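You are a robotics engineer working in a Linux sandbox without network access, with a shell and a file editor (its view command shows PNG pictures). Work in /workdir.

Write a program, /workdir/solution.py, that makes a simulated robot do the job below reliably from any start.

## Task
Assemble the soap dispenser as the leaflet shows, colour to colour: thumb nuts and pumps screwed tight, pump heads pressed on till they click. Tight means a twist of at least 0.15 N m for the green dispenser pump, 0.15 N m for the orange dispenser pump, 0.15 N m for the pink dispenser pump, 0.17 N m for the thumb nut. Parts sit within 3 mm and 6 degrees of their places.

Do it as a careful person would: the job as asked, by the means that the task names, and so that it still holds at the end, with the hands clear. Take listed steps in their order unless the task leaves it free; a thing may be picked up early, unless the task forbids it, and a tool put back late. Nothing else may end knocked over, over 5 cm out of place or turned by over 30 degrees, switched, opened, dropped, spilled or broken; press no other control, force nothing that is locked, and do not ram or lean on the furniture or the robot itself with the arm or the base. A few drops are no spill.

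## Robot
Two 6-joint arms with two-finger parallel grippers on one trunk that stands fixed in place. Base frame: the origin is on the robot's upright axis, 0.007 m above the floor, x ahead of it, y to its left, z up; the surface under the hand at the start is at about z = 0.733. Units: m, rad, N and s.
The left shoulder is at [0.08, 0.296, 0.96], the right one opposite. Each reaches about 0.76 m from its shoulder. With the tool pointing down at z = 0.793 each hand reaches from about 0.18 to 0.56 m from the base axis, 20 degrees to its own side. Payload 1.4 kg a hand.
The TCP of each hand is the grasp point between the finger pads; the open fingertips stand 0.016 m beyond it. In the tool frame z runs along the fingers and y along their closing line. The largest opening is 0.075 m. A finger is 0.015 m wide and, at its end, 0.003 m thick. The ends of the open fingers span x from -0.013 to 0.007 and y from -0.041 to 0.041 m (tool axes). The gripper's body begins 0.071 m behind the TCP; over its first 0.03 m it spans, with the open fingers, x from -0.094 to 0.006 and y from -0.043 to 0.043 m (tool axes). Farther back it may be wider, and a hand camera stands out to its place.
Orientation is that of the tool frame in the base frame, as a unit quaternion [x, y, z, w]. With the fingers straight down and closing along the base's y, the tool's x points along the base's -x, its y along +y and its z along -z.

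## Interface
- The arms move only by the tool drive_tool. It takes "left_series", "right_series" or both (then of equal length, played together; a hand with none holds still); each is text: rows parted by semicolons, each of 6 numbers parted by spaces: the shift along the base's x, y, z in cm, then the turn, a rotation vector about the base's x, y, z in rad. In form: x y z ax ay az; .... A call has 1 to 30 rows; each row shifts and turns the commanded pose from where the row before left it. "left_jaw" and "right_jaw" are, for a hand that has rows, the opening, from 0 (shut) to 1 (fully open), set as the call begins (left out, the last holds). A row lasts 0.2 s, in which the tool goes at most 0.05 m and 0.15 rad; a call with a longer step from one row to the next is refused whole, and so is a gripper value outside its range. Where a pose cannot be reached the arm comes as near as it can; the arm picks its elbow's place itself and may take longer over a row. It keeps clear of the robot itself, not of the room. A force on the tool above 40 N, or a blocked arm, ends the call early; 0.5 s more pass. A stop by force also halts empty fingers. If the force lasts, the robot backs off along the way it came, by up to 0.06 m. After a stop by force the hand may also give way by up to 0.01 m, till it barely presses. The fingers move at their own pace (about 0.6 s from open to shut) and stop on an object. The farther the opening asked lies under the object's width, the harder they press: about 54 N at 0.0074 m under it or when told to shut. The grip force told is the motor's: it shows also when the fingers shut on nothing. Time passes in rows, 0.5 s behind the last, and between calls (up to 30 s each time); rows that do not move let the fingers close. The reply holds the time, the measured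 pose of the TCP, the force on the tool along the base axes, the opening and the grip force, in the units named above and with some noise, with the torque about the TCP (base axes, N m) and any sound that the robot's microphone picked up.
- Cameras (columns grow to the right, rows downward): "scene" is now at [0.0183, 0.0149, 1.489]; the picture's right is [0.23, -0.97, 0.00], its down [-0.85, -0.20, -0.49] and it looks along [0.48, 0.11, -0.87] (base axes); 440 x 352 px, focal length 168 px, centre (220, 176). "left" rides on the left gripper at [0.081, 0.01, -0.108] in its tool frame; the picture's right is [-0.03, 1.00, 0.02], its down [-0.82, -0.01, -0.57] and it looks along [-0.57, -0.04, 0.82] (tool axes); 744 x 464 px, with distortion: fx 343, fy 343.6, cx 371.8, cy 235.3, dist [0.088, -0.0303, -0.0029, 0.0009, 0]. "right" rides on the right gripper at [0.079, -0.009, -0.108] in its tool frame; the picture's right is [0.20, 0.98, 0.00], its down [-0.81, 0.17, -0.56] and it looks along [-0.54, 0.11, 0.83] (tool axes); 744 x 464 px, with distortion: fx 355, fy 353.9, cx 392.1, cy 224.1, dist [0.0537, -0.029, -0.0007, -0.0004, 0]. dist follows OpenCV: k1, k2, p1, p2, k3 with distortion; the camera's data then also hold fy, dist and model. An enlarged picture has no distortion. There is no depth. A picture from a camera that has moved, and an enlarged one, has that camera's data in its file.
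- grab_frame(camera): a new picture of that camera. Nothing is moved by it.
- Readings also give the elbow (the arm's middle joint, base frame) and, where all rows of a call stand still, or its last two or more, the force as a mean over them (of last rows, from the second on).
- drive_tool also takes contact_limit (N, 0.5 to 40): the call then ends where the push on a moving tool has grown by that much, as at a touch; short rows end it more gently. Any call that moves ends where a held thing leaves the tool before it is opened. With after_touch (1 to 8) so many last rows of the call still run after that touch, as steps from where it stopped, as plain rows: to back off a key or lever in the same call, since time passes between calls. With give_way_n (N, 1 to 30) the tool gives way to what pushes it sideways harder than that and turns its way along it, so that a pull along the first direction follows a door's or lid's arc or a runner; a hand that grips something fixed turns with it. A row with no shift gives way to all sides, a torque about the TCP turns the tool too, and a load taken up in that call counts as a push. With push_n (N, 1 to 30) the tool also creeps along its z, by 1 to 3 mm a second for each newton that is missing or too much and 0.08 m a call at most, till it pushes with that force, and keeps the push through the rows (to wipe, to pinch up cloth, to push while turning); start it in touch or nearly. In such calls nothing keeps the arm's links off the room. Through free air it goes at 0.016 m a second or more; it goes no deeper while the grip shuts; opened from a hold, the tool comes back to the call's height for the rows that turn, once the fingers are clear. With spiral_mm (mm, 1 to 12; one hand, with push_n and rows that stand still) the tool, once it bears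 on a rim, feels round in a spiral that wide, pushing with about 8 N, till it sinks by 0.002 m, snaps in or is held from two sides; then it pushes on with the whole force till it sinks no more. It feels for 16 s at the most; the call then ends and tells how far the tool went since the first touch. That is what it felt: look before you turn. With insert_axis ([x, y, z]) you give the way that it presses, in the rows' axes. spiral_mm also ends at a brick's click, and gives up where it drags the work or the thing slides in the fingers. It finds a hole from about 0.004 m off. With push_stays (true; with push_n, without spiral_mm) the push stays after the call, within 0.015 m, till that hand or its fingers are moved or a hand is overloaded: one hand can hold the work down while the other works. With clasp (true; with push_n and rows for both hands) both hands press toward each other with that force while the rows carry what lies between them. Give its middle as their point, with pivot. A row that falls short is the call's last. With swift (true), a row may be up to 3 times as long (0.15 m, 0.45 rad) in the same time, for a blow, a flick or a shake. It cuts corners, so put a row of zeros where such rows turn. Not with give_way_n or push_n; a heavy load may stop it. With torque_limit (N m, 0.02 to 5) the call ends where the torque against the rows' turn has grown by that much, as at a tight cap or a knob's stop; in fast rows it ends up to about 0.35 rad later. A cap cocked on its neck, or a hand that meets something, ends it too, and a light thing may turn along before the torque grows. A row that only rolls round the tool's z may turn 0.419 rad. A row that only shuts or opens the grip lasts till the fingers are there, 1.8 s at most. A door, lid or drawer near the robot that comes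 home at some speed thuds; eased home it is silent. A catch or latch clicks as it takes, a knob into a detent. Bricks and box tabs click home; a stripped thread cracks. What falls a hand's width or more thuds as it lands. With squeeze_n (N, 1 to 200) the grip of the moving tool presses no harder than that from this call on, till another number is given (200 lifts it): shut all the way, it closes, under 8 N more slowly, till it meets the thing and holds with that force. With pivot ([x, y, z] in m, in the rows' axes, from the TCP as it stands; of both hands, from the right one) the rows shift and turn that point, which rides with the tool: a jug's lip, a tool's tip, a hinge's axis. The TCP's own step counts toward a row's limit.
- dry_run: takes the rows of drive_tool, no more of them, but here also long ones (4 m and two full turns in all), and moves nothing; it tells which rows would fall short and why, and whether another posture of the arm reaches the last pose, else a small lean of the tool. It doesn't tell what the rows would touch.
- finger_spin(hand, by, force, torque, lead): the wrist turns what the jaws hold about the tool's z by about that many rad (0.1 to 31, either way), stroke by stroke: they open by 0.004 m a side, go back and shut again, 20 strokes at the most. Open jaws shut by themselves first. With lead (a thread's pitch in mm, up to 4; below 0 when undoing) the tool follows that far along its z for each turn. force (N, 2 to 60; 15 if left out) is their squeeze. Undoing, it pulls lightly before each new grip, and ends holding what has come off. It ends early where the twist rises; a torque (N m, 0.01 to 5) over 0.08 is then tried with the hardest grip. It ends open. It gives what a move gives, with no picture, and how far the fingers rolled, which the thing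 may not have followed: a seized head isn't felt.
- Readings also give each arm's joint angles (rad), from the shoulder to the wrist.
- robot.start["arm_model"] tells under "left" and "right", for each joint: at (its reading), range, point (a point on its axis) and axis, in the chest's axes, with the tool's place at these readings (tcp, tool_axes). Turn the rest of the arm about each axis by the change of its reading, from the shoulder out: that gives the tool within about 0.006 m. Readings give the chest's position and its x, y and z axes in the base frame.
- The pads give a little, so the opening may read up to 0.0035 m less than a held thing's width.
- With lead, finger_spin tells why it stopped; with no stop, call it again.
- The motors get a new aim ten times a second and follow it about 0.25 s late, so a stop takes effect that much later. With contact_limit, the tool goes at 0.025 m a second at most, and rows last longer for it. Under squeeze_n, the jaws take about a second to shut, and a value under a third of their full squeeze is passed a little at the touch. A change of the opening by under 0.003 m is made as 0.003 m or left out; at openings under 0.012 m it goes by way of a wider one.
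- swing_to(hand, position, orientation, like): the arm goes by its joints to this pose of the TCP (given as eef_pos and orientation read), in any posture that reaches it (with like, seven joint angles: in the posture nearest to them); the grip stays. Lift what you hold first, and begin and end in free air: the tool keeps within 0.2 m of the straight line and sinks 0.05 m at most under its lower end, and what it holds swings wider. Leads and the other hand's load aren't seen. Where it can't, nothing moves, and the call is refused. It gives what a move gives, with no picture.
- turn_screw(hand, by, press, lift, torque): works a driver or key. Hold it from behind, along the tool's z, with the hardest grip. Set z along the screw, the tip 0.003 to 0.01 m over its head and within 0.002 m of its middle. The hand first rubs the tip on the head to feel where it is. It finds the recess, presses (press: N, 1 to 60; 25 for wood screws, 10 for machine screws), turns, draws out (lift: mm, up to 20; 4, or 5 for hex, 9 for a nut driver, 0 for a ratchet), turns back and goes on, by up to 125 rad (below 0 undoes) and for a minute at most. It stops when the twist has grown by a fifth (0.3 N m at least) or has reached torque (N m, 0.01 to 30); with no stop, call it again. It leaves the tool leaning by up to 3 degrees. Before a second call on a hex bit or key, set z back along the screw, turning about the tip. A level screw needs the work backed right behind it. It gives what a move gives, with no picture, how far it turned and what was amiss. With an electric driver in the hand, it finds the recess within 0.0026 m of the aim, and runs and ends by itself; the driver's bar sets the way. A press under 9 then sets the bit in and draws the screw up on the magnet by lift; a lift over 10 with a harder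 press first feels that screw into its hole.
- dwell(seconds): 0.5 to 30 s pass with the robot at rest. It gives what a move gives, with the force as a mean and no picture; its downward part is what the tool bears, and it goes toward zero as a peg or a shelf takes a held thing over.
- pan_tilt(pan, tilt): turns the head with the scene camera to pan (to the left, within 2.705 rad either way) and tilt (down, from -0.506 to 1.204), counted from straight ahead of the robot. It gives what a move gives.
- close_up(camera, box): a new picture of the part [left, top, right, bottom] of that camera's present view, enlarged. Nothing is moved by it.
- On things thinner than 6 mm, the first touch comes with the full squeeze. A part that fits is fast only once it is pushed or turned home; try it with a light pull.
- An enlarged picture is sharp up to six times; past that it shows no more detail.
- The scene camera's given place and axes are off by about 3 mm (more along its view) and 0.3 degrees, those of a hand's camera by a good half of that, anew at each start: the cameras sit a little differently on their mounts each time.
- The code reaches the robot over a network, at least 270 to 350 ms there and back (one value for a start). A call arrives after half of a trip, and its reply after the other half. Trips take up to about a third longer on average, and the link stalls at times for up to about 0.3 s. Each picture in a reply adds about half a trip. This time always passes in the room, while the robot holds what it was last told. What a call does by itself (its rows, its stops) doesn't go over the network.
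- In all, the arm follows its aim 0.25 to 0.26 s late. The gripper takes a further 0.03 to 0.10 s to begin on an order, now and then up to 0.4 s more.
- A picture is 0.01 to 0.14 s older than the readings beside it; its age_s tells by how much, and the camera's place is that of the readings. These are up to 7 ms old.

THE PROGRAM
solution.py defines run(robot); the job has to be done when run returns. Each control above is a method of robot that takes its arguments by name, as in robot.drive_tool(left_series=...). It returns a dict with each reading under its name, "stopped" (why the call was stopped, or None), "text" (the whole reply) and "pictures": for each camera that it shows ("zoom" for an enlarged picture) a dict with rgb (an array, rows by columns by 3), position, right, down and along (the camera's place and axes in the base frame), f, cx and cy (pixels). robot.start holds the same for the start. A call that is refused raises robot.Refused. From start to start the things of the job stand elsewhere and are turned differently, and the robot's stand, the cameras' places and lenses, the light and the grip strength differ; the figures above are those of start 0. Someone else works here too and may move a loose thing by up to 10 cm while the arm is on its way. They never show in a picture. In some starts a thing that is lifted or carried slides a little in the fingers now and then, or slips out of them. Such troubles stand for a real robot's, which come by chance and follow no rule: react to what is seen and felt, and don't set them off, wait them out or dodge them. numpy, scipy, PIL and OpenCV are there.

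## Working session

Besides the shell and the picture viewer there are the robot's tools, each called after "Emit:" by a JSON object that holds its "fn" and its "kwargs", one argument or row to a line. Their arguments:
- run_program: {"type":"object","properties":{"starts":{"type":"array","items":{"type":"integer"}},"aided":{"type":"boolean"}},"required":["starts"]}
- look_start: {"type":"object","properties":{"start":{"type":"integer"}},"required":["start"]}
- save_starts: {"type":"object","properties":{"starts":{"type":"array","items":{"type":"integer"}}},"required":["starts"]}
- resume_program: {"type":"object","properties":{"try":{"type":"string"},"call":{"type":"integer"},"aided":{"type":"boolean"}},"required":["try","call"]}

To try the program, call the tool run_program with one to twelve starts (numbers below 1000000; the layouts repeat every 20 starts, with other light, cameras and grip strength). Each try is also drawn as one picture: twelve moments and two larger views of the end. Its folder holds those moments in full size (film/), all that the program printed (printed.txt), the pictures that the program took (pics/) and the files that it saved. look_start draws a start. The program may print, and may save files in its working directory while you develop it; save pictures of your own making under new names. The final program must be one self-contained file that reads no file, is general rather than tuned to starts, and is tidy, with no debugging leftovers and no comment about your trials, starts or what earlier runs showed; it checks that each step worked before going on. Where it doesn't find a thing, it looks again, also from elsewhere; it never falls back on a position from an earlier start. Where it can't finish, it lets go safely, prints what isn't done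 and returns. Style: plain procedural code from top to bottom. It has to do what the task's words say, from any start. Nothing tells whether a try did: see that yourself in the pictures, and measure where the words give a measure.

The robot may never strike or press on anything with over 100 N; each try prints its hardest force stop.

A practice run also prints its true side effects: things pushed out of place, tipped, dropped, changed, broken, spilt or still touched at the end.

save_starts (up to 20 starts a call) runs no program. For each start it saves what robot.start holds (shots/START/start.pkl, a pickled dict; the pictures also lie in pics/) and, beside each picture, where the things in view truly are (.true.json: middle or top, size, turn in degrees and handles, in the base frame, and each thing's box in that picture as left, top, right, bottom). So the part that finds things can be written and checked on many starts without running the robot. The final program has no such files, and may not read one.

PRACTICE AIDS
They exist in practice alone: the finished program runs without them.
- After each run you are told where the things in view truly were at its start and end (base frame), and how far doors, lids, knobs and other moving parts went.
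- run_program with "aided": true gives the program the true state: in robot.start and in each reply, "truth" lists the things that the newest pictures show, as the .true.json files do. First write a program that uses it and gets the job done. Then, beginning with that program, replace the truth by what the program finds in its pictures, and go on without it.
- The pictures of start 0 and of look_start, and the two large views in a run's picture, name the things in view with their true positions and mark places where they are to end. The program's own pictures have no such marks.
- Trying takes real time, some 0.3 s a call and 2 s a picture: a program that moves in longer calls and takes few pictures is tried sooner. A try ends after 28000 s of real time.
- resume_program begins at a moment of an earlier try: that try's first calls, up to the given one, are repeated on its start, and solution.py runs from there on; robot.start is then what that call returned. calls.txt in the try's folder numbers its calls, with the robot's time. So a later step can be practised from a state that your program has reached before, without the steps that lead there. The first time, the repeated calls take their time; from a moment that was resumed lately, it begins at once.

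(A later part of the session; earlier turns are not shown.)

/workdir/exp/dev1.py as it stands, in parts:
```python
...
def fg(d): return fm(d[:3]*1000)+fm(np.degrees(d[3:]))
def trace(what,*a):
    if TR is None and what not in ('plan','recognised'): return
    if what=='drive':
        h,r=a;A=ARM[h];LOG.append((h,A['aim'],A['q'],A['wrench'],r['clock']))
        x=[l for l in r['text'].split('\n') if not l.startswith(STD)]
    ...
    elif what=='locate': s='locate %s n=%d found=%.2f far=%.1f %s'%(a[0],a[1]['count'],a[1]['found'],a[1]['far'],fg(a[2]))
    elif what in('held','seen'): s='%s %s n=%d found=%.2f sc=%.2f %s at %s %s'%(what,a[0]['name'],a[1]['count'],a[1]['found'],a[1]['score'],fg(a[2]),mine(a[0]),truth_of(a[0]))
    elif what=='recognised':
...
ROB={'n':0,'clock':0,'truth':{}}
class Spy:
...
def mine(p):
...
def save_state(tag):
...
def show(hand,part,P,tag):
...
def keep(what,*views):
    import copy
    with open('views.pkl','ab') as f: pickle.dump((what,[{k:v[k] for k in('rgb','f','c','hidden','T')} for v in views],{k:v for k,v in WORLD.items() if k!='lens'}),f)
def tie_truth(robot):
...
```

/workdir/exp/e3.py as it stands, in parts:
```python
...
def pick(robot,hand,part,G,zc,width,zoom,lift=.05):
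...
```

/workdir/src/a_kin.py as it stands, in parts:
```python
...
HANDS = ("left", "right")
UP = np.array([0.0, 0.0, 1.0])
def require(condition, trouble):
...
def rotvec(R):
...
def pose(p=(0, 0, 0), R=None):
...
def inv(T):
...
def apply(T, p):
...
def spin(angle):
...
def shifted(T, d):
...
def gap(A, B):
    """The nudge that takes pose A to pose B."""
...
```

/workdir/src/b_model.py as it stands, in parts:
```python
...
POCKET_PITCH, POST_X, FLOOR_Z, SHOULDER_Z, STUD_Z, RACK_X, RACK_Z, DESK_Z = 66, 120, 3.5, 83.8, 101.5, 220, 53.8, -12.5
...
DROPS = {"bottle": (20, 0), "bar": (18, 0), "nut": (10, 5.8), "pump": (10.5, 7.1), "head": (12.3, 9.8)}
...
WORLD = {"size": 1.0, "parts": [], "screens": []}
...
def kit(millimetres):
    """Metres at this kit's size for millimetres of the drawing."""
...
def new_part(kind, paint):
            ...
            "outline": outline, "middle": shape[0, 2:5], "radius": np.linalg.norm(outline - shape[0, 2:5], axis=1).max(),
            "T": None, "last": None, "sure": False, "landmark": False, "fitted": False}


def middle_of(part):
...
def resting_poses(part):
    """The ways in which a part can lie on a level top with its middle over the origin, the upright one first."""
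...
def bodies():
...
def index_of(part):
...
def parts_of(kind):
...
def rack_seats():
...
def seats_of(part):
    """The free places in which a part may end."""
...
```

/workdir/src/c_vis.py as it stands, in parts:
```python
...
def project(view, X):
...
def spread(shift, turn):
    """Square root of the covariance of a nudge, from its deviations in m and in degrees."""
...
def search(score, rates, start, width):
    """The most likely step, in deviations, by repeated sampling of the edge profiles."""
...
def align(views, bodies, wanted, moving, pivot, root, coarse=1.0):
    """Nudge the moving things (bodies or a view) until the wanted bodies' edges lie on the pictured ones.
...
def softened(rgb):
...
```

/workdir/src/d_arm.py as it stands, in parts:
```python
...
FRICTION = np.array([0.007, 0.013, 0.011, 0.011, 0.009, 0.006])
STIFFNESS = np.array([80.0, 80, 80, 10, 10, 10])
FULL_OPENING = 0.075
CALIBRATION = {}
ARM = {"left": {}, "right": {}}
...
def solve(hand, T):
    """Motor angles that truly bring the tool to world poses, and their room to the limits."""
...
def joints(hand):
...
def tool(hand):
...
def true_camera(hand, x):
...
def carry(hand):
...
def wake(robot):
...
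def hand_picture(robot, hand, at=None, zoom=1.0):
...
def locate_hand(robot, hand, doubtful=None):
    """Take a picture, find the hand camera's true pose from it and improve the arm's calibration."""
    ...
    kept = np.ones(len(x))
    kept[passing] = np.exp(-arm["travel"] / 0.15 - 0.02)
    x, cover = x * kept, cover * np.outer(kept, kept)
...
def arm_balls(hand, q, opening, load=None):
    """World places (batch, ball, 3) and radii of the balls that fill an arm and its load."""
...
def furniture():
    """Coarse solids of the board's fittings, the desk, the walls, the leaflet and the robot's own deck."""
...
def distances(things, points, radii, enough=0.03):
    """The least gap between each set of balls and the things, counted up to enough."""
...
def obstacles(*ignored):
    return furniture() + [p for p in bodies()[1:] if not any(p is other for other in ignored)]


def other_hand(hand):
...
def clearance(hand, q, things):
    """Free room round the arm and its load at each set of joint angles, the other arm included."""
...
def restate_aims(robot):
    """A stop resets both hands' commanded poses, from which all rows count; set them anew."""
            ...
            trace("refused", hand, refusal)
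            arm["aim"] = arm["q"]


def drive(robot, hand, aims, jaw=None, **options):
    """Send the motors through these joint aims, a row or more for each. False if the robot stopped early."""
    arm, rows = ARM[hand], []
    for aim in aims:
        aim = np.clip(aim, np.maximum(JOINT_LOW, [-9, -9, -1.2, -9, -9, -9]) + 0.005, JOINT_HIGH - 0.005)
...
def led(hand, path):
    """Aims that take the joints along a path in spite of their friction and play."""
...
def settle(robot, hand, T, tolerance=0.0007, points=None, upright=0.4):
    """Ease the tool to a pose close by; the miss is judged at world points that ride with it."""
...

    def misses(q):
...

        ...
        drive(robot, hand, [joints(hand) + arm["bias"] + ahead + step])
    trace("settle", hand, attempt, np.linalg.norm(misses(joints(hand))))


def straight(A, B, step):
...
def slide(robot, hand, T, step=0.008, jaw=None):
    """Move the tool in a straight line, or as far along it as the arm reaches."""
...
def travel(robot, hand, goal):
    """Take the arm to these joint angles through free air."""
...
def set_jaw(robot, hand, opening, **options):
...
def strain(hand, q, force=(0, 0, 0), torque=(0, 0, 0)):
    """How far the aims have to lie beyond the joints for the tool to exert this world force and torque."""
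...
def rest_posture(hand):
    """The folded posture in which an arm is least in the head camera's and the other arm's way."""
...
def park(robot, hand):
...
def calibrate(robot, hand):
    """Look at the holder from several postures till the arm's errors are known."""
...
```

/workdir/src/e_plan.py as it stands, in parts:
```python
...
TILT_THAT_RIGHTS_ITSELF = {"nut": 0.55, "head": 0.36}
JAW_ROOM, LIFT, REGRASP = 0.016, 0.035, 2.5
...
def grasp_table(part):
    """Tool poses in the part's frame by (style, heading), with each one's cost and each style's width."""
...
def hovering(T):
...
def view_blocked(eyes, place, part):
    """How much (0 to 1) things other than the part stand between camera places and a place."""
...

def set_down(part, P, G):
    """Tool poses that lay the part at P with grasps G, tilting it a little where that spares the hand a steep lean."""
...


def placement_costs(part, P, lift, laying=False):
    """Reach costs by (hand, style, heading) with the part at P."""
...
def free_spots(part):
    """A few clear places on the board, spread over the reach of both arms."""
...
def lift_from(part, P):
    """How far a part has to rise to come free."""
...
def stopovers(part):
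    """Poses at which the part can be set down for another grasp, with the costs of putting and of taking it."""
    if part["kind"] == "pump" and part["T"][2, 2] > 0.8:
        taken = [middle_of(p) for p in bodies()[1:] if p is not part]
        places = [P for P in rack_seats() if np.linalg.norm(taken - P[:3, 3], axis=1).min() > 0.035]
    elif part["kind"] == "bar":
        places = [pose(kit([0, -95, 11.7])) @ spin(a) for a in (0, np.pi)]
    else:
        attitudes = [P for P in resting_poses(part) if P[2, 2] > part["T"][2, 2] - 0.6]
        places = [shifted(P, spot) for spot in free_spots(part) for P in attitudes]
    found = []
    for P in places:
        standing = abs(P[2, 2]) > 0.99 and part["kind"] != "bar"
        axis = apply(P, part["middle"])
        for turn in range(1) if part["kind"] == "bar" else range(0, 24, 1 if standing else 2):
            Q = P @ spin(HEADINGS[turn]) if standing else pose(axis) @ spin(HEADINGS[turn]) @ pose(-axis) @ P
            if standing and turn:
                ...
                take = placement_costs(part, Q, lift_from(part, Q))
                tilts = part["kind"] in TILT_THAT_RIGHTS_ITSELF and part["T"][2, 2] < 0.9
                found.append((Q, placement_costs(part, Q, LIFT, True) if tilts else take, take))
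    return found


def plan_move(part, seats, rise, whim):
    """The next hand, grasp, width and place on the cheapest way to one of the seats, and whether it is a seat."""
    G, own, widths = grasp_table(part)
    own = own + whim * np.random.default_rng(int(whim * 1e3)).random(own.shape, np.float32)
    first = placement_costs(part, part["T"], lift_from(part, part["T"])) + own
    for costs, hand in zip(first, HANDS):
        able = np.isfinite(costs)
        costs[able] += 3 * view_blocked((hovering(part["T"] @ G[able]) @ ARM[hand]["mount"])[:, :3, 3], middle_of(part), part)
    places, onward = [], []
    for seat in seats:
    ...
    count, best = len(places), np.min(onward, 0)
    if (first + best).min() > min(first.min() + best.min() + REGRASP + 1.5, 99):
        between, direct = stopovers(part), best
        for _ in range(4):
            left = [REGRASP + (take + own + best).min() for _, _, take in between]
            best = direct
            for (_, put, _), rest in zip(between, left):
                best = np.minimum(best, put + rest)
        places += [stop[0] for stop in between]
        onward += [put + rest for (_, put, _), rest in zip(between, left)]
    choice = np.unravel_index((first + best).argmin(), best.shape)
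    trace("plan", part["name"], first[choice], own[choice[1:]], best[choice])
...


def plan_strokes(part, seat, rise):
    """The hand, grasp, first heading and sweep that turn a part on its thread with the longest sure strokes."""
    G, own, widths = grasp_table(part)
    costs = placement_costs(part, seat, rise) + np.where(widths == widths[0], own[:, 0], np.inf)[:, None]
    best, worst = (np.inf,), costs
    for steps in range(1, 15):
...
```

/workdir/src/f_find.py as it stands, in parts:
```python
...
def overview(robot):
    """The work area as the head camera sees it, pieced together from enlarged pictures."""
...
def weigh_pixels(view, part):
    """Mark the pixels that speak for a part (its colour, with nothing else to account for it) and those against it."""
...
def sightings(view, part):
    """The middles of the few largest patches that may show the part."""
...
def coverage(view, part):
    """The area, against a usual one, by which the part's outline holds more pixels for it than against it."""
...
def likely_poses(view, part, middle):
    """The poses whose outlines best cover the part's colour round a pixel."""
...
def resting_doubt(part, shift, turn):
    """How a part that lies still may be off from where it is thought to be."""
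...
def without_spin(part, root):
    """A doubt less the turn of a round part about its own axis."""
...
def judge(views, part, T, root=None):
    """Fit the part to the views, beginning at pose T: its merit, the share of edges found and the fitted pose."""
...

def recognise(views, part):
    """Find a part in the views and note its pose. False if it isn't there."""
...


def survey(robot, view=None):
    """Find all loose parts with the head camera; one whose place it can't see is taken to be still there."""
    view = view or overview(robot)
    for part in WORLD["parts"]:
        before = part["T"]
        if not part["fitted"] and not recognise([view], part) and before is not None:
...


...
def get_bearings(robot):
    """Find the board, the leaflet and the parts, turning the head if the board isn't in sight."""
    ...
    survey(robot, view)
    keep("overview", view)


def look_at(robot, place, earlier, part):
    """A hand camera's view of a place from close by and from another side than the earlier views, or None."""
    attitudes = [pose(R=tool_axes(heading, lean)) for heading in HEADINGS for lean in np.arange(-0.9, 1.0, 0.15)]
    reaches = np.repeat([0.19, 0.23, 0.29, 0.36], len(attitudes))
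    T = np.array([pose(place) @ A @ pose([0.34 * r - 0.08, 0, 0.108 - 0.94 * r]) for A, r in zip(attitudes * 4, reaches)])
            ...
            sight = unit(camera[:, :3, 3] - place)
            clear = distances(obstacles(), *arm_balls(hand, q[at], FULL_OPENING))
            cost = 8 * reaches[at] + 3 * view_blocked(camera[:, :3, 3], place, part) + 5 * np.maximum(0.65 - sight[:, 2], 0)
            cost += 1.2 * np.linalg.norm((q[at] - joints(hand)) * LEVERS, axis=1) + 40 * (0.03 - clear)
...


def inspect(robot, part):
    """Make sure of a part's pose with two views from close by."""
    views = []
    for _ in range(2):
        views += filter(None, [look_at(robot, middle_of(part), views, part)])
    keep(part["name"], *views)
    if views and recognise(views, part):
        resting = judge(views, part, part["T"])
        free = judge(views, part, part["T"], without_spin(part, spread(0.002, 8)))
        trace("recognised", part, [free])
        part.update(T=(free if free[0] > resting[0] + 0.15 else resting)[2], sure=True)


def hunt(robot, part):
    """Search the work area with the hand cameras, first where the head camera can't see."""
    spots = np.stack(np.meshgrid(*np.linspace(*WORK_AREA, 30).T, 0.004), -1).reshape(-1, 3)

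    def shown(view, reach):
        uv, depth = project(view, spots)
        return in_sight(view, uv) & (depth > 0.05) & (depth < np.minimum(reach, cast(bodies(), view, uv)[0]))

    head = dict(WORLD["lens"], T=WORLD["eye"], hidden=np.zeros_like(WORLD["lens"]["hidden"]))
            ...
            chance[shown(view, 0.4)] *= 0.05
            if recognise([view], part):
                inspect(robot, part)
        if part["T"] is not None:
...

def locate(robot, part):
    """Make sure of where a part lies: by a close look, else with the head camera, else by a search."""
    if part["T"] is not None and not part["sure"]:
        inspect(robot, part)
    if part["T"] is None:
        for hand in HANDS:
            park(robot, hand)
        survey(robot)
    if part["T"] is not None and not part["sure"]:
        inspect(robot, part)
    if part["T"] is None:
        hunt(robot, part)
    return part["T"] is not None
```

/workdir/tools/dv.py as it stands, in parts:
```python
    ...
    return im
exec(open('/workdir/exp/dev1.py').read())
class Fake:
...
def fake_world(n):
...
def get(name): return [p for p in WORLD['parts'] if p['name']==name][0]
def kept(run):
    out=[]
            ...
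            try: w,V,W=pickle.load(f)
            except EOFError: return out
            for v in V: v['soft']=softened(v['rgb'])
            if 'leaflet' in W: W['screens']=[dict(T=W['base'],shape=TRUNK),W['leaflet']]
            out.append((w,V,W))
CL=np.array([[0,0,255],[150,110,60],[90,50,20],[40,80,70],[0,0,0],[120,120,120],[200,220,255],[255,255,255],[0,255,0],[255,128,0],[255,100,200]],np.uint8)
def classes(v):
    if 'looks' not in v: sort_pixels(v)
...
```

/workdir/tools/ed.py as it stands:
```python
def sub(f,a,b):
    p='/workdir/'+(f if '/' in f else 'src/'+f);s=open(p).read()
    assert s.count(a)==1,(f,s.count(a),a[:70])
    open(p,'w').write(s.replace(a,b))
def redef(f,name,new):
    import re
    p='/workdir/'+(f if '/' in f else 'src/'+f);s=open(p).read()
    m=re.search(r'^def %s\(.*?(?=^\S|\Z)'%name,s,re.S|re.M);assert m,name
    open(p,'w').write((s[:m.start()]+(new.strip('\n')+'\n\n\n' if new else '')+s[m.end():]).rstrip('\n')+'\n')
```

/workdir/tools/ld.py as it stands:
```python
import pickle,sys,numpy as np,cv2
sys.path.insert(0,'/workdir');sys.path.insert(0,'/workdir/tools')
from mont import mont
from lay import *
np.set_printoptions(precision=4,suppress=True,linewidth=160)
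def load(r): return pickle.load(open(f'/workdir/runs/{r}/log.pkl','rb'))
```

```bash
cd /workdir && cat > src/g_hand.py <<'E'


# ---------------------------------------------------------------- handling parts

def hand_views(robot, hand, part):
    """A whole picture, which also tells where the hand is, and an enlarged one of a small part."""
    views = [locate_hand(robot, hand, part)]
    uv = project(views[0], apply(part["T"], part["outline"]))[0]
    zoom = min(np.min(ARM[hand]["frame"] / (np.ptp(uv, axis=0) + 100)), 3.5)
    if zoom > 1.5:
        views.append(hand_picture(robot, hand, apply(part["T"], part["outline"].mean(0)), zoom))
    return views


def confirm(robot, hand, part, root):
    """Refine the pose of a part in front of the hand; it is an error if the part isn't there."""
    before, views = part["T"], hand_views(robot, hand, part)
    fit = align(views[-1:], bodies(), [index_of(part)], [part], middle_of(part), root)
    weigh_pixels(views[0], part)
    covered = coverage(views[0], part)
    trace("seen", part, dict(fit, covered=covered), gap(before, part["T"]))
    keep("confirm " + part["name"], *views)
    if fit["found"] + min(covered, 0.25) < 0.5 or fit["far"] > 5:
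        part.update(T=before, sure=False, landmark=False, fitted=False)
        raise RuntimeError("it isn't where it was expected")
    part["last"] = part["T"]


def check_in_hand(robot, hand):
    """Measure how the held part lies between the pads, where it may have slid or swung."""
    part = ARM[hand]["held"]
    views = hand_views(robot, hand, part)
    before, fits = part["T"], []
    for shift, turn, handicap in ((0.001, 2.5, 0), (0.005, 10, 0.03)):
        part["T"] = before
        root = np.kron(np.eye(2), tool(hand)[:3, :3]) @ spread([shift, 0.0005, shift], [0.7, turn, 0.7])
        root = without_spin(part, np.c_[root, np.r_[0, 0, 0, before[:3, 2] * np.radians(turn) * (part["kind"] != "bar")]])
        fit = align(views[-1:], bodies(), [index_of(part)], [part], tool(hand)[:3, 3], root)
        fits.append((fit["score"] - handicap, fit["found"], part["T"]))
        trace("held", part, fit, gap(part["in_hand"], inv(tool(hand)) @ part["T"]))
    _, found, part["T"] = max(fits, key=lambda fit: fit[0])
    keep("held " + part["name"], *views)
    require(found > 0.25, "it can't be made out in the hand")
    part["in_hand"] = inv(tool(hand)) @ part["T"]
    return views


def go_to(robot, hand, T):
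    q, room = solve(hand, T)
    require(room > -0.02 and travel(robot, hand, q), "there is no way for the %s hand" % hand)


def grip(robot, hand, width, force=200):
    set_jaw(robot, hand, 0, squeeze_n=force)
    trace("grip", ARM[hand]["opening"] * 1000, width * 1000)
    require(-0.0045 < ARM[hand]["opening"] - width < 0.0025, "the fingers didn't close on it as they should")


def pick_up(robot, hand, part, G, width):
    require(park(robot, other_hand(hand)), "the other arm can't make way")
    set_jaw(robot, hand, width + 0.03)
    go_to(robot, hand, hovering(part["T"] @ G))
    for back, doubt in ((0.022, 0.002), (0, 0.001)):
        confirm(robot, hand, part, resting_doubt(part, doubt, 1200 * doubt))
        slide(robot, hand, part["T"] @ G @ pose([0, 0, -back]), 0.005, width + JAW_ROOM)
    part.update(sure=False, landmark=False, fitted=False, origin=part["T"])
    require(settle(robot, hand, part["T"] @ G, 0.0012, upright=1) < 0.0035, "the hand doesn't get round it")
    grip(robot, hand, width)
    H = inv(tool(hand)) @ part["T"]
    part["in_hand"] = shifted(H, [0, -apply(H, G[:3, 3])[1], 0])
    ARM[hand]["held"] = part
    slide(robot, hand, shifted(tool(hand), UP * lift_from(part, part["T"])))
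    check_in_hand(robot, hand)


def holding_at(hand, P):
    return P @ inv(ARM[hand]["held"]["in_hand"])


def carry_over(robot, hand, P, rise):
    """Take the held part over the place P, if it can still be put there as it now lies in the hand."""
    arm = ARM[hand]
    go_to(robot, hand, holding_at(hand, shifted(P, rise * UP)))
    check_in_hand(robot, hand)
    q, room = solve(hand, holding_at(hand, P))
    clear = distances(obstacles(arm["held"]), *arm_balls(hand, q[None], arm["opening"]))[0]
    trace("over", room, clear * 1000)
    return room > -0.02 and clear > -0.002


def let_go(robot, hand):
    """Ease off, open the fingers and draw them back."""
    arm = ARM[hand]
    arm["held"] = None
    drive(robot, hand, [joints(hand) + arm["bias"]])
    if arm["jaw"] < 0.001:
        set_jaw(robot, hand, arm["opening"] + JAW_ROOM)
    T = tool(hand)
    slide(robot, hand, T @ pose([0, 0, -0.026]))
    slide(robot, hand, hovering(T), 0.012)


def put_down(robot, hand, P, tilting=False):
    """Set the held part down at a resting pose, or tilted so that it drops into that pose."""
    part = ARM[hand]["held"]
    Q = set_down(part, P, inv(part["in_hand"])[None])[0] @ part["in_hand"] if tilting else P
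    carry_over(robot, hand, Q, lift_from(part, P))
    for height in (lift_from(part, P) - 0.007, 0.005)[part["kind"] != "pump":]:
        above = shifted(Q, height * UP)
        slide(robot, hand, holding_at(hand, above), 0.005)
        settle(robot, hand, holding_at(hand, above), 0.0015, apply(above, [0, 0, part["outline"][:, 2].min()]))
    slide(robot, hand, holding_at(hand, shifted(Q, -0.002 * UP)), 0.003)
    show(hand, part, Q, "put")
    part.update(T=P, last=P, sure=False)
    let_go(robot, hand)


def shake(robot, hand, T):
    """Circle a little round a pose, so that a chamfer can draw the held part in."""
    angles = np.linspace(0, 2.5 * np.pi, 8)
    circle = [shifted(T, r * np.array([np.cos(a), np.sin(a), 0])) for a, r in zip(angles, [0.002] * 7 + [0])]
    drive(robot, hand, led(hand, solve(hand, np.array(circle))[0]))


def push(robot, hand, aim, rows=3):
    """Ramp the aims up to, or down from, a strain against something that holds the hand."""
    drive(robot, hand, np.linspace(ARM[hand]["aim"], aim + ARM[hand]["bias"], rows + 1)[1:])


def swung(T, P, angle):
    """A pose carried round the upright axis of P."""
    return P @ spin(angle) @ inv(P) @ T


def swing(robot, hand, T, P, angle, force=0.0, step=0.25, **options):
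    """Carry the tool from pose T round the axis of P, bearing down with a force."""
    turns = np.linspace(0, angle, int(abs(angle) / step) + 2)[1:]
    path, room = solve(hand, np.array([swung(T, P, a) for a in turns]))
    path = path[np.minimum.accumulate(room) > -0.03]
    aims = [aim + strain(hand, q, -force * UP) for aim, q in zip(led(hand, path), path)]
    return len(path) > 0 and drive(robot, hand, aims, swift=True, **options)
E
cat > src/h_job.py <<'E'


# ---------------------------------------------------------------- fitting parts

STEPS = ("bottle", "bar", "nut", "pump", "head")
RISES = {"bottle": 0.034, "bar": 0.032, "nut": 0.022, "pump": 0.066, "head": 0.024}
PITCHES = {"nut": 0.001, "pump": 0.003}


def counterpart(part):
    below = {"pump": "bottle", "head": "pump"}.get(part["kind"])
    return next((p for p in parts_of(below) if p["paint"] == part["paint"]), None)


def centred(part, seat):
    """The seat moved over the part's counterpart, which has some play in its pocket."""
    below = counterpart(part)
    return seat if below is None else shifted(seat, (below["T"] - seat)[:3, 3] * [1, 1, 0])


def seat_under(part):
    """The seat on which the part rests upright, turned as the part is if its shape allows that; or None."""
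    for seat in seats_of(part):
        off = (part["T"] - seat)[:3, 3]
        if np.hypot(*off[:2]) < 0.0035 and -0.003 < off[2] < kit(DROPS[part["kind"]][1] + 2.5) and part["T"][2, 2] > 0.99:
            return seat @ spin(np.pi * (part["T"][0, 0] < 0 and part["kind"] != "head"))
    return None


def confirm_seated(robot, hand, part, seat):
    """Look at a part that has been left on its seat and return its height over it."""
    confirm(robot, hand, part, without_spin(part, spread([0.0007, 0.0007, 0.002], [0.5, 0.5, 2])))
    part["fitted"] = seat_under(part) is not None
    require(part["fitted"], "it doesn't sit on its seat")
    return part["T"][2, 3] - seat[2, 3]


def lower_onto(robot, hand, seat, rim, rest, points, attempts):
    """Lower the held part toward its seat till it has passed the rim, trying round about where it catches.

    rim and rest are heights over the seat; points, in the part's frame, have to meet their counterparts."""
    part, inside = ARM[hand]["held"], max(rest, rim - 0.01)
    below = counterpart(part)
    for attempt in attempts:
        aside = 0.0009 * np.sqrt(attempt) * np.array([np.cos(2.4 * attempt), np.sin(2.4 * attempt), 0])
        slide(robot, hand, holding_at(hand, shifted(centred(part, seat), (rim + 0.007) * UP)), 0.004)
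        views = check_in_hand(robot, hand)
        if below is not None:
            before = below["T"]
            fit = align(views, bodies(), [index_of(below)], [below], middle_of(below), spread(0.0006, 0)[:, :2])
            trace("below", below, fit, gap(before, below["T"]))
        P = centred(part, seat)
        above = shifted(P, aside + (rim + 0.005) * UP)
        settle(robot, hand, holding_at(hand, above), points=apply(above, points), upright=0.2)
        for extra in (0.002, 0.005):
            T = holding_at(hand, shifted(P, aside + (inside - extra) * UP))
            if extra < 0.004:
                slide(robot, hand, T, 0.003)
            else:
                shake(robot, hand, T)
            show(hand, part, P, "lower %d" % attempt)
            if rim - inside < 0.008:
                check_in_hand(robot, hand)
            off = apply(part["T"], points) - apply(P, points)
            if off[:, 2].max() < (rim + inside) / 2 and np.linalg.norm(off[:, :2], axis=1).max() < 0.002 + (rim - inside) / 4:
                return True
    return False


def press_home(robot, hand):
    """Press the held head down harder and harder; True once it clicks."""
    q, clicked = joints(hand), False
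    for force in range(6, 40, 4):
        push(robot, hand, q + strain(hand, q, -force * UP), 2)
        show(hand, ARM[hand]["held"], counterpart(ARM[hand]["held"])["T"], "press %d" % force)
        clicked = "snap" in ARM[hand]["said"] or "click" in ARM[hand]["said"]
        if clicked or np.linalg.norm(ARM[hand]["wrench"][:3]) > 33:
            break
    push(robot, hand, q, 5)
    return clicked


def put_on_seat(robot, hand, seat):
    part = ARM[hand]["held"]
    kind, (rim, rest) = part["kind"], kit(DROPS[part["kind"]])
    require(carry_over(robot, hand, seat, RISES[kind]), "it has slid too far in the fingers")
    if kind == "pump":
        require(lower_onto(robot, hand, seat, kit(52), kit(20), kit([[0, 0, -43]]), range(8)), "its tube misses the neck")
    points = kit([[-POST_X, 0, 0], [POST_X, 0, 0]]) if kind == "bar" else np.zeros((1, 3))
    if kind == "head":
        for attempt in range(9):
            if (lower_onto(robot, hand, seat, rim, rest, points, [attempt]) or attempt % 2) and press_home(robot, hand):
                break
        else:
            raise RuntimeError("it doesn't click")
        rest = 0
    else:
        require(lower_onto(robot, hand, seat, rim, rest, points, range(10)), "it doesn't go onto its seat")
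    if kind in ("bottle", "bar"):
        for _ in range(3):
            slide(robot, hand, holding_at(hand, shifted(seat, -0.003 * UP)), 0.004)
            show(hand, part, seat, "down")
            if apply(part["T"], points)[:, 2].max() < seat[2, 3] + 0.002:
                break
            shake(robot, hand, holding_at(hand, shifted(seat, -0.003 * UP)))
    part["T"] = part["last"] = shifted(centred(part, seat), rest * UP)
    let_go(robot, hand)
    confirm_seated(robot, hand, part, seat)


def twist_home(robot, hand, seat):
    """Twist the gripped part well past the torque asked for; True if it stands that without turning on."""
    arm, firm = ARM[hand], False
    for _ in range(3):
        q, T = joints(hand), tool(hand)
        way = (solve(hand, swung(T, seat, -0.01))[0] - solve(hand, T)[0]) / 0.01
        lead = FRICTION * np.clip(way / 0.1, -1, 1)
        push(robot, hand, q + lead + strain(hand, q, torque=-0.9 * UP), 4)
        twist = STIFFNESS * (arm["aim"] - arm["bias"] - lead - joints(hand)) @ way
        trace("twist", twist, WORLD["base"][:3, :3] @ arm["wrench"][3:], np.degrees(gap(T, tool(hand))[5]))
        firm = twist > 0.48
        if firm or twist < 0.15:
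            break
    push(robot, hand, q if firm else joints(hand))
    return firm


def turn_by_strokes(robot, part, angle, whim):
    """Turn a part on its thread, clockwise for a negative angle. Returns the hand, and whether the part came up tight."""
    seat = centred(part, seat_under(part))
    strokes = plan_strokes(part, seat, 0.012, whim)
    require(strokes is not None, "no hand can turn it")
    hand, G, width, sweep = strokes
    way, top = np.sign(angle), kit(DROPS[part["kind"]][1])
    G = spin(-sweep * (way > 0)) @ G
    require(park(robot, other_hand(hand)), "the other arm can't make way")
    set_jaw(robot, hand, width + JAW_ROOM)
    go_to(robot, hand, hovering(pose(part["T"][:3, 3]) @ G))
    height, turned = confirm_seated(robot, hand, part, seat), 0
    axis = pose(seat[:3, 3])
    T = shifted(axis, height * UP) @ G
    slide(robot, hand, T @ pose([0, 0, -0.022]))
    slide(robot, hand, T, 0.005)
    for _ in range(int(abs(angle) / sweep) + 8):
        require(settle(robot, hand, T, 0.0022, upright=1) < 0.005, "the hand doesn't get round it")
        grip(robot, hand, width, 32 if way < 0 else 200)
        start = tool(hand)
        free = swing(robot, hand, start, axis, way * sweep, -2 * way, torque_limit=0.2 if way < 0 else 1.0)
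        done = (way * gap(start, tool(hand))[5] + 0.5) % (2 * np.pi) - 0.5
        turned += done
        trace("stroke", np.degrees(done), np.degrees(turned), fg(gap(swung(T, axis, way * done), tool(hand))))
        tight = False
        if way < 0 and not free:
            grip(robot, hand, width)
            tight = twist_home(robot, hand, axis)
        if tight or turned > abs(angle):
            break
        T = shifted(axis, np.clip(height + way * PITCHES[part["kind"]] * turned / (2 * np.pi), 0, top) * UP) @ G
        set_jaw(robot, hand, width + JAW_ROOM)
        swing(robot, hand, swung(T, axis, way * done), axis, -way * done)
    part["T"] = shifted(seat, np.clip(height + way * PITCHES[part["kind"]] * turned / (2 * np.pi), 0, top) * UP)
    let_go(robot, hand)
    return confirm_seated(robot, hand, part, seat), tight


def screw_tight(robot, part, whim):
    thread = 2 * np.pi * kit(DROPS[part["kind"]][1]) / PITCHES[part["kind"]]
    height, tight = turn_by_strokes(robot, part, -1.2 * thread - 8, whim)
    if tight and height > 0.0028:
        turn_by_strokes(robot, part, thread - 2 * np.pi * height / PITCHES[part["kind"]] + 5, whim)
        part["fitted"] = False
        raise RuntimeError("it jammed above its seat")
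    require(tight, "it doesn't come up tight")


def move_on(robot, part, whim, direct=True):
    """Pick a part up and put it on its seat, or down on the way there for another grasp."""
    move = plan_move(part, seats_of(part), RISES[part["kind"]], whim, direct)
    require(move is not None, "no grasp takes it to its seat")
    hand, G, width, place, is_seat = move
    trace("do", part["name"], hand, is_seat, "lean", np.degrees(np.arctan2(-G[2, 0], -G[2, 2])), mine(dict(part, T=place)))
    tilting = rights_itself(part)
    pick_up(robot, hand, part, G, width)
    if is_seat:
        put_on_seat(robot, hand, place)
    else:
        put_down(robot, hand, place, tilting)


def is_home(part):
    """Whether a part rests where it belongs; a head has to be down on its pump as well."""
    seat = seat_under(part)
    if seat is None or part["kind"] in PITCHES:
        return seat is not None
    off = gap(seat, part["T"])
    return off[2] < 0.003 and (abs(off[5]) < 0.09 or part["kind"] == "head")


def fit_part(robot, part, whim):
    for _ in range(6):
        if not part["fitted"]:
            require(locate(robot, part), "it isn't to be found")
            part["fitted"] = is_home(part)
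        if not part["fitted"]:
            move_on(robot, part, whim)
    part["fitted"] = part["fitted"] and is_home(part)
    require(part["fitted"], "it hasn't reached its seat")
    if part["kind"] in PITCHES:
        screw_tight(robot, part, whim)
    seat = seat_under(part)
    part.update(T=pose([*part["T"][:2, 3], seat[2, 3]]) @ spin(rotvec(part["T"][:3, :3])[2]), done=True, landmark=True)


def fetch_early(robot, part, whim):
    """Bring a small part out to the front if the growing assembly would shut it in."""
    for looked in (False, True):
        if part["T"] is None or looked:
            require(locate(robot, part), "it isn't to be found")
        earlier = [dict(p, T=seat) for p in WORLD["parts"] if STEPS.index(p["kind"]) < STEPS.index(part["kind"])
                   for seat in seats_of(p)]
        loose = WORLD["parts"]
        now = taking_costs(part).min()
        WORLD["parts"] = earlier + [part]
        later = taking_costs(part).min()
        WORLD["parts"] = loose
        trace("early", part["name"], now, later)
        if not later > now + 3:
            return
    move_on(robot, part, whim, direct=False)


# ---------------------------------------------------------------- the job

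def stand_back(robot):
    """Put back what the hands hold and take the arms out of the way."""
    for hand, arm in ARM.items():
        for attempt in range(3):
            try:
                if arm["held"] is not None and attempt < 2:
                    slide(robot, hand, shifted(tool(hand), RISES[arm["held"]["kind"]] * UP))
                    put_down(robot, hand, arm["held"]["origin"])
                elif arm["jaw"] < 0.001 or clearance(hand, joints(hand)[None], obstacles())[0] < 0.012:
                    let_go(robot, hand)
                if park(robot, hand):
                    break
                slide(robot, hand, shifted(tool(hand), 0.03 * UP))
            except (RuntimeError, robot.Refused) as trouble:
                print("Standing back:", trouble)
                trace("TROUBLE standing back", trouble)


def work_through(robot, parts, action, patience):
    """Do an action to each of the parts, the hindmost first, and come back to those that give trouble."""
    troubles = {id(part): 0 for part in parts}
    while parts and min(troubles[id(p)] for p in parts) < patience:
        part = min(parts, key=lambda p: (troubles[id(p)] // 2, 1 if p["T"] is None else -p["T"][1, 3]))
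        try:
            action(robot, part, 0.4 * max(troubles[id(part)] - 1, 0))
            parts = [p for p in parts if p is not part]
            save_state(action.__name__[:3] + "_" + part["name"].replace(" ", "_") + str(len(parts)))
        except (RuntimeError, robot.Refused) as trouble:
            print("Trouble with the %s: %s" % (part["name"], trouble))
            trace("TROUBLE", part["name"], trouble)
            troubles[id(part)] += 1
            stand_back(robot)
            survey(robot)
    return not parts


def run(robot):
    robot = Spy(robot); tie_truth(robot)
    wake(robot)
    try:
        get_bearings(robot)
        for hand in reversed(HANDS):
            park(robot, other_hand(hand))
            require(calibrate(robot, hand), "the %s hand can't make out the board" % hand)
        save_state("cal")
        work_through(robot, parts_of("nut") + parts_of("head"), fetch_early, 3)
        for kind in STEPS:
            require(work_through(robot, parts_of(kind), fit_part, 9), "not every %s could be fitted" % kind)
    except (RuntimeError, robot.Refused) as trouble:
        print("Stopped:", trouble)
    stand_back(robot)
    undone = [p["name"] for p in WORLD["parts"] if not p["done"]] if WORLD["parts"] else ["everything"]
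    print("Not done: " + ", ".join(undone) if undone else "The dispenser is assembled.")
    save_state("end")
E
cd tools && python3 - <<'E'
from ed import *
sub('b_model.py','"landmark": False, "fitted": False}','"landmark": False, "fitted": False, "done": False, "ruled_out": []}')
sub('d_arm.py','''            arm["aim"] = arm["q"]
            restate_aims(robot)
            return False
''','''            arm["aim"], stop = arm["q"], str(reply["stopped"])
            if "left the tool" in stop and arm["held"] is not None:
                arm["held"].update(T=None, last=arm["held"]["T"])
                arm["held"] = None
            restate_aims(robot)
            require(not reply["stopped"] or "torque" in stop and "torque_limit" in options, stop)
            return False
''')
sub('d_arm.py','''a row or more for each. False if the robot stopped early."""''','''a row or more for each.

    False if the arm's reach or a torque limit ended the move; any other stop is an error."""''')
sub('d_arm.py','''    trace("settle", hand, attempt, np.linalg.norm(misses(joints(hand))))
''','''    trace("settle", hand, attempt, np.linalg.norm(misses(joints(hand))))
    return np.linalg.norm(misses(joints(hand)))
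''')
sub('d_arm.py','np.exp(-arm["travel"] / 0.15 - 0.02)','np.exp(-arm["travel"] / 0.15 - 0.15)')
sub('d_arm.py','''    return furniture() + [p for p in bodies()[1:] if not any(p is other for other in ignored)]''','''    """All that the arms keep clear of; a missing part counts where it was last seen."""
    parts = [p for p in WORLD["parts"] if not any(p is other for other in ignored)]
    return furniture() + [p for p in parts if p["T"] is not None] + [
        dict(p, T=p["last"]) for p in parts if p["T"] is None and p["last"] is not None and p["last"][2, 3] < 0.02]''')
sub('e_plan.py','''                tilts = part["kind"] in TILT_THAT_RIGHTS_ITSELF and part["T"][2, 2] < 0.9
                found.append((Q, placement_costs(part, Q, LIFT, True) if tilts else take, take))''','''                found.append((Q, placement_costs(part, Q, LIFT, True) if rights_itself(part) else take, take))''')
sub('e_plan.py','''def set_down(''','''def rights_itself(part):
    return part["kind"] in TILT_THAT_RIGHTS_ITSELF and part["T"][2, 2] < 0.9


def set_down(''')
sub('e_plan.py','''    if part["kind"] == "pump" and part["T"][2, 2] > 0.8:
        taken = [middle_of(p) for p in bodies()[1:] if p is not part]
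        places = [P for P in rack_seats() if np.linalg.norm(taken - P[:3, 3], axis=1).min() > 0.035]
    elif part["kind"] == "bar":
        places = [pose(kit([0, -95, 11.7])) @ spin(a) for a in (0, np.pi)]
    else:
        attitudes = [P for P in resting_poses(part) if P[2, 2] > part["T"][2, 2] - 0.6]
        places = [shifted(P, spot) for spot in free_spots(part) for P in attitudes]
''','''    attitudes = [P for P in resting_poses(part) if P[2, 2] > part["T"][2, 2] - 0.6]
    places = [shifted(P, spot) for spot in free_spots(part) for P in attitudes]
    if part["kind"] == "pump":
        taken = [middle_of(p) for p in bodies()[1:] if p is not part]
        places += [P for P in rack_seats() if np.linalg.norm(taken - P[:3, 3], axis=1).min() > 0.035]
    if part["kind"] == "bar":
        places = [pose(kit([0, -95, 11.7])) @ spin(a) for a in (0, np.pi)]
''')
sub('e_plan.py','''def plan_move(part, seats, rise, whim):''','''def taking_costs(part):
    """The costs, by (hand, style, heading), of taking the part from where it lies."""
    G, own, _ = grasp_table(part)
    first = placement_costs(part, part["T"], lift_from(part, part["T"])) + own
    for costs, hand in zip(first, HANDS):
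        able = np.isfinite(costs)
        costs[able] += 3 * view_blocked((hovering(part["T"] @ G[able]) @ ARM[hand]["mount"])[:, :3, 3], middle_of(part), part)
    return first


def whims(whim, shape):
    """Random extra costs, which make a repeated attempt take another grasp."""
    return whim * np.random.default_rng(int(whim * 1e3)).random(shape, np.float32)


def plan_move(part, seats, rise, whim, direct):''')
sub('e_plan.py','''    own = own + whim * np.random.default_rng(int(whim * 1e3)).random(own.shape, np.float32)
    first = placement_costs(part, part["T"], lift_from(part, part["T"])) + own
    for costs, hand in zip(first, HANDS):
        able = np.isfinite(costs)
        costs[able] += 3 * view_blocked((hovering(part["T"] @ G[able]) @ ARM[hand]["mount"])[:, :3, 3], middle_of(part), part)
''','''    first = taking_costs(part) + whims(whim, own.shape) + np.repeat(whims(whim, (2, 1, 8)), 3, 2)
''')
sub('e_plan.py','''    if (first + best).min() > min(first.min() + best.min() + REGRASP + 1.5, 99):
        between, direct = stopovers(part), best
        for _ in range(4):
            left = [REGRASP + (take + own + best).min() for _, _, take in between]
            best = direct
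            for (_, put, _), rest in zip(between, left):
                best = np.minimum(best, put + rest)
        places += [stop[0] for stop in between]
        onward += [put + rest for (_, put, _), rest in zip(between, left)]
''','''    if not direct or (first + best).min() > min(first.min() + best.min() + REGRASP + 1.5, 99):
        between, at_once = stopovers(part), best
        for _ in range(4):
            left = [REGRASP + (take + own + best).min() for _, _, take in between]
            best = np.min([at_once] + [put + rest for (_, put, _), rest in zip(between, left)], 0)
        places += [stop[0] for stop in between]
        onward = [put + (0 if direct else np.inf) for put in onward] + [put + rest for (_, put, _), rest in zip(between, left)]
        best = np.min(onward, 0)
''')
sub('e_plan.py','def plan_strokes(part, seat, rise):','def plan_strokes(part, seat, rise, whim):')
sub('e_plan.py','''    costs = placement_costs(part, seat, rise) + np.where(widths == widths[0], own[:, 0], np.inf)[:, None]
''','''    costs = placement_costs(part, pose(seat[:3, 3]), rise) + np.where(widths == widths[0], own[:, 0], np.inf)[:, None]
    costs += whims(whim, (2, len(own), 1)) + whims(whim, (2, 1, 1))
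''')
redef('f_find.py','recognise','''
def recognise(views, part, least=0.4):
    """Find a part in the views and note its pose. False if it isn't there."""
    for view in views:
        weigh_pixels(view, part)
    known = [T for T in [part["last"]] + rack_seats() * (part["kind"] == "pump") if T is not None]
    known += [shifted(seat, height * UP) for seat in seats_of(part) for height in {0, float(kit(DROPS[part["kind"]][1]))}]
    poses = [T for T in known if max(coverage(view, dict(part, T=T)) for view in views) > 0.1]
    poses += [T for view in views for middle in sightings(view, part) for T in likely_poses(view, part, middle)]
    poses = [T for T in poses if all(np.linalg.norm(apply(T, part["middle"]) - p) > 0.02 for p in part["ruled_out"])]
    fits = sorted((judge(views, part, T) for T in poses), key=lambda fit: -fit[0])
    trace("recognised", part, fits)
    part.update(T=None, sure=False)
    if fits and fits[0][0] > least:
        merit, found, T = fits[0]
        rival = max([m for m, _, R in fits if np.abs((R - T)[:3, 2:] / [0.2, 0.004]).max() > 1], default=0)
        part.update(T=T, last=T, sure=merit > max(1.2, rival + 0.2) and found > 0.55 and T[2, 2] > 0.999)
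    return part["T"] is not None
''')
redef('f_find.py','inspect','''
def inspect(robot, part):
    """Make sure of a part's pose with two views from close by, and follow it up if it shows elsewhere."""
    for _ in range(3):
        place, views = middle_of(part), []
        for _ in range(2):
            views += filter(None, [look_at(robot, place, views, part)])
        keep(part["name"], *views)
        if not views:
            return
        if not recognise(views, part, 0.5):
            part["ruled_out"].append(place)
            if not recognise(views[-1:], part):
                return
        elif np.linalg.norm(middle_of(part) - place) < 0.025:
            resting = judge(views, part, part["T"])
            free = judge(views, part, part["T"], without_spin(part, spread(0.002, 8)))
            trace("recognised", part, [free])
            part.update(T=(free if free[0] > resting[0] + 0.15 else resting)[2], sure=True)
            return
''')
redef('f_find.py','locate','''
def locate(robot, part):
    """Make sure of where a part lies: by a close look, else with the head camera, else by a search."""
    if part["T"] is not None and not part["sure"]:
        inspect(robot, part)
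    if part["T"] is None:
        for hand in HANDS:
            park(robot, hand)
        survey(robot)
        if part["T"] is not None and not part["sure"]:
            inspect(robot, part)
    if part["T"] is None:
        hunt(robot, part)
    part["ruled_out"] = []
    return part["T"] is not None
''')
sub('f_find.py','reaches = np.repeat([0.19, 0.23, 0.29, 0.36], len(attitudes))','reaches = np.repeat([0.175, 0.215, 0.275, 0.345], len(attitudes)) + min(part["radius"], 0.06)')
sub('f_find.py','''            clear = distances(obstacles(), *arm_balls(hand, q[at], FULL_OPENING))
''','''            points, radii = arm_balls(hand, q[at], FULL_OPENING)
            clear = distances(obstacles(), points, radii)
            if any(bottle["T"] is None for bottle in parts_of("bottle")):
                clear = np.minimum(clear, (points[..., 2] - radii).min(1) - 0.1)
''')
sub('f_find.py','''            if recognise([view], part):
                inspect''','''            keep("hunt " + part["name"], view)
            if recognise([view], part):
                inspect''')
sub('f_find.py','''    view = view or overview(robot)
''','''    view = view or overview(robot)
    keep("survey", view)
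''')
sub('f_find.py','''    keep("overview", view)
''','')
sub('exp/dev1.py',"elif what in('held','seen'): s='%s %s n=%d found=%.2f sc=%.2f %s at %s %s'%(what,a[0]['name'],a[1]['count'],a[1]['found'],a[1]['score'],","elif what in('held','seen','below'): s='%s %s n=%d f=%.2f s=%.2f c=%.2f %s at %s %s'%(what,a[0]['name'],a[1]['count'],a[1]['found'],a[1]['score'],a[1].get('covered',0),")
sub('exp/dev1.py',"[{k:v[k] for k in('rgb','f','c','hidden','T')} for v in views],{k:v for k,v in WORLD.items() if k!='lens'})","[{k:cv2.imencode('.png' if k=='hidden' else '.jpg',v[k],[cv2.IMWRITE_JPEG_QUALITY,97,cv2.IMWRITE_JPEG_SAMPLING_FACTOR,0x111111]*(k=='rgb'))[1] if k in('rgb','hidden') else v[k] for k in('rgb','f','c','hidden','T')} for v in views],dict({k:v for k,v in WORLD.items() if k!='lens'},n=ROB['n'],truth=ROB['truth'],tools={h:tool(h) for h in HANDS},parts=[dict(p,outline=None) for p in WORLD['parts']]))")
sub('tools/dv.py',"            for v in V: v['soft']=softened(v['rgb'])","            for v in V:\n                if v['rgb'].ndim<3: v.update({k:cv2.imdecode(v[k],-1) for k in('rgb','hidden')})\n                v['soft']=softened(v['rgb'])\n            WORLD['size']=W['size']\n            for p in W['parts']: p.update(outline=OUT.get((p['kind'],W['size'])) if (p['kind'],W['size']) in OUT else OUT.setdefault((p['kind'],W['size']),new_part(p['kind'],p['paint'])['outline']),ruled_out=[])")
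sub('tools/dv.py',"def kept(run):","OUT={}\ndef kept(run,pick=lambda w,n:True):")
sub('tools/dv.py',"            except EOFError: return out\n","            except EOFError: return out\n            if not pick(w,W.get('n')): continue\n")
E
df -h /workdir | tail -1; du -sh /workdir/runs /workdir/runs/014_start0
```

```text
/dev/vda        252G  4.1G   78G   5% /
2.1G	/workdir/runs
```

```bash
cd /workdir/tools && cat > dry.py <<'E'
import dv,sys,os
from dv import *
S={}
class R:
    Refused=KeyError
    def drive_tool(s,**k):
        h='left' if 'left_series' in k else 'right';A=ARM[h]
        q=np.clip(A['q'],A['aim']-FRICTION,A['aim']+FRICTION);A['moved']=q-A['q'];A['q']=q;S['n']+=1
        if h+'_jaw' in k: A['opening']=k[h+'_jaw']*.075 or S['w']
        carry(h);stop=None
        if 'torque_limit' in k:
            S['t']+=1
            if S['t']%3==0: stop='torque'
        c=distances(obstacles(A['held'],S['p']),*arm_balls(h,q[None],A['opening']))[0]
        if c<-.001 and sys._getframe(3).f_code.co_name not in('lower_onto','press_home','put_on_seat'): print('  HIT %.1f'%(c*1e3),S['p'] and S['p']['name'],[sys._getframe(i).f_code.co_name for i in (2,3,4)])
        return dict(text='snap',stopped=stop)
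og=dv.grip
def grip(r,h,w,f=200): S['w']=w;og(r,h,w,f)
def tr(w,*a):
    if w=='plan': S['plan']='%.1f %.1f'%(a[1],a[3])
    if w=='do': print(' ',a[0],a[1],'lean %.0f'%a[4],S['plan'],'' if a[2] else 'via '+a[5])
    if w=='early' and a[2]>a[1]+1.5: print('  early',a[0],'%.1f %.1f'%a[1:])
ofp=dv.fit_part;ofe=dv.fetch_early;ops=dv.plan_strokes
def fit_part(r,p,w): S['p']=p;ofp(r,p,w)
def fetch_early(r,p,w): S['p']=p;ofe(r,p,w)
def plan_strokes(*a):
    r=ops(*a);print('    strokes',r and (r[0],round(np.degrees(r[3])),round(np.degrees(np.arctan2(-r[1][2,0],-r[1][2,2])))));return r
def recognise(v,p,*a): p['sure']=True;return True
N=lambda *a,**k:None
dv.__dict__.update(grip=grip,trace=tr,fit_part=fit_part,fetch_early=fetch_early,plan_strokes=plan_strokes,show=N,keep=N,save_state=N,weigh_pixels=N,survey=N,restate_aims=N,coverage=lambda *a:1,recognise=recognise,judge=lambda v,p,T,*a:(1,1,T),
  align=lambda *a,**k:dict(found=.8,score=.4,far=0,count=99),hand_views=lambda *a:[{}],locate_hand=lambda r,h,p=None:dict(T=true_camera(h,CALIBRATION['x']),located=True),twist_home=lambda *a:True,Spy=lambda r:r,tie_truth=N,get_bearings=N)
tk,wk=dv.take_readings,dv.wake
for n in map(int,sys.argv[1:]):
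    dv.take_readings,dv.wake=tk,wk;fake_world(n);dv.take_readings=dv.wake=N;S.update(n=0,t=0,p=None);t=time.time()
    f=[f for f in sorted(glob.glob('/workdir/runs/*/state_seen.pkl')) if int(f.split('start')[1].split('/')[0])%20==n]
    P=WORLD['parts']
    if f:
        W=pickle.load(open(f[-1],'rb'))[0];P=[dict(p,T=pose(p['T'][:3,3]*WORLD['size']/W['size'],p['T'][:3,:3])) for p in W['parts'] if p['T'] is not None]
    WORLD['parts']=[]
    for p in P:
        if all(np.linalg.norm((p['T']-o['T'])[:3,3])>.01 for o in WORLD['parts']): WORLD['parts'].append(dict(new_part(p['kind'],p['paint']),T=p['T'],sure=True))
    for h in HANDS: ARM[h]['rest']=rest_posture(h)
    print('==',n,len(WORLD['parts']));dv.run(R());print('  calls',S['n'],'%.0fs'%(time.time()-t),flush=True)
E
python3 dry.py 0 1 2>&1 | tail -60
```

```text
  HIT -3.5 nut ['let_go', 'turn_by_strokes', 'screw_tight']
Trouble with the nut: it jammed above its seat
    strokes ('left', 210, 0)
  HIT -5.4 nut ['swing', 'turn_by_strokes', 'screw_tight']
  HIT -5.6 nut ['swing', 'turn_by_strokes', 'screw_tight']
  HIT -5.6 nut ['swing', 'turn_by_strokes', 'screw_tight']
  HIT -5.6 nut ['set_jaw', 'grip', 'grip']
  HIT -5.6 nut ['let_go', 'turn_by_strokes', 'screw_tight']
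    strokes ('left', 210, 0)
  HIT -1.6 nut ['swing', 'turn_by_strokes', 'screw_tight']
  HIT -4.8 nut ['swing', 'turn_by_strokes', 'screw_tight']
  HIT -5.8 nut ['swing', 'turn_by_strokes', 'screw_tight']
  HIT -5.4 nut ['swing', 'turn_by_strokes', 'screw_tight']
  HIT -5.7 nut ['swing', 'turn_by_strokes', 'screw_tight']
  HIT -5.7 nut ['let_go', 'turn_by_strokes', 'screw_tight']
Trouble with the nut: it jammed above its seat
    strokes ('left', 210, -10)
  HIT -4.1 nut ['swing', 'turn_by_strokes', 'screw_tight']
  HIT -4.1 nut ['set_jaw', 'grip', 'grip']
  HIT -4.1 nut ['let_go', 'turn_by_strokes', 'screw_tight']
    strokes ('left', 210, -10)
  HIT -2.4 nut ['swing', 'turn_by_strokes', 'screw_tight']
  HIT -1.1 nut ['set_jaw', 'grip', 'grip']
  HIT -3.5 nut ['swing', 'turn_by_strokes', 'screw_tight']
  HIT -1.1 nut ['set_jaw', 'grip', 'grip']
  HIT -3.5 nut ['swing', 'turn_by_strokes', 'screw_tight']
  HIT -3.5 nut ['let_go', 'turn_by_strokes', 'screw_tight']
Trouble with the nut: it jammed above its seat
    strokes ('left', 210, 0)
  HIT -5.4 nut ['swing', 'turn_by_strokes', 'screw_tight']
  HIT -5.6 nut ['swing', 'turn_by_strokes', 'screw_tight']
  HIT -5.6 nut ['swing', 'turn_by_strokes', 'screw_tight']
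  HIT -5.6 nut ['set_jaw', 'grip', 'grip']
  HIT -5.6 nut ['let_go', 'turn_by_strokes', 'screw_tight']
    strokes ('left', 210, 0)
  HIT -1.6 nut ['swing', 'turn_by_strokes', 'screw_tight']
  HIT -4.8 nut ['swing', 'turn_by_strokes', 'screw_tight']
  HIT -5.8 nut ['swing', 'turn_by_strokes', 'screw_tight']
  HIT -5.4 nut ['swing', 'turn_by_strokes', 'screw_tight']
  HIT -5.7 nut ['swing', 'turn_by_strokes', 'screw_tight']
  HIT -5.7 nut ['let_go', 'turn_by_strokes', 'screw_tight']
Trouble with the nut: it jammed above its seat
Stopped: not every nut could be fitted
Not done: green pump, green head, orange pump, orange head, pink pump, pink head, nut, nut
  calls 904 22s
== 1 12
  green bottle left lean -20 0.3 0.1 
Trouble with the pink bottle: no grasp takes it to its seat
Trouble with the pink bottle: no grasp takes it to its seat
  orange bottle right lean 20 0.8 0.0 
Trouble with the pink bottle: no grasp takes it to its seat
Trouble with the pink bottle: no grasp takes it to its seat
Trouble with the pink bottle: no grasp takes it to its seat
Trouble with the pink bottle: no grasp takes it to its seat
Trouble with the pink bottle: no grasp takes it to its seat
Trouble with the pink bottle: no grasp takes it to its seat
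Trouble with the pink bottle: no grasp takes it to its seat
Stopped: not every bottle could be fitted
Not done: pink bottle, bar, green pump, orange pump, pink pump, green head, orange head, pink head, nut, nut
  calls 45 25s
```

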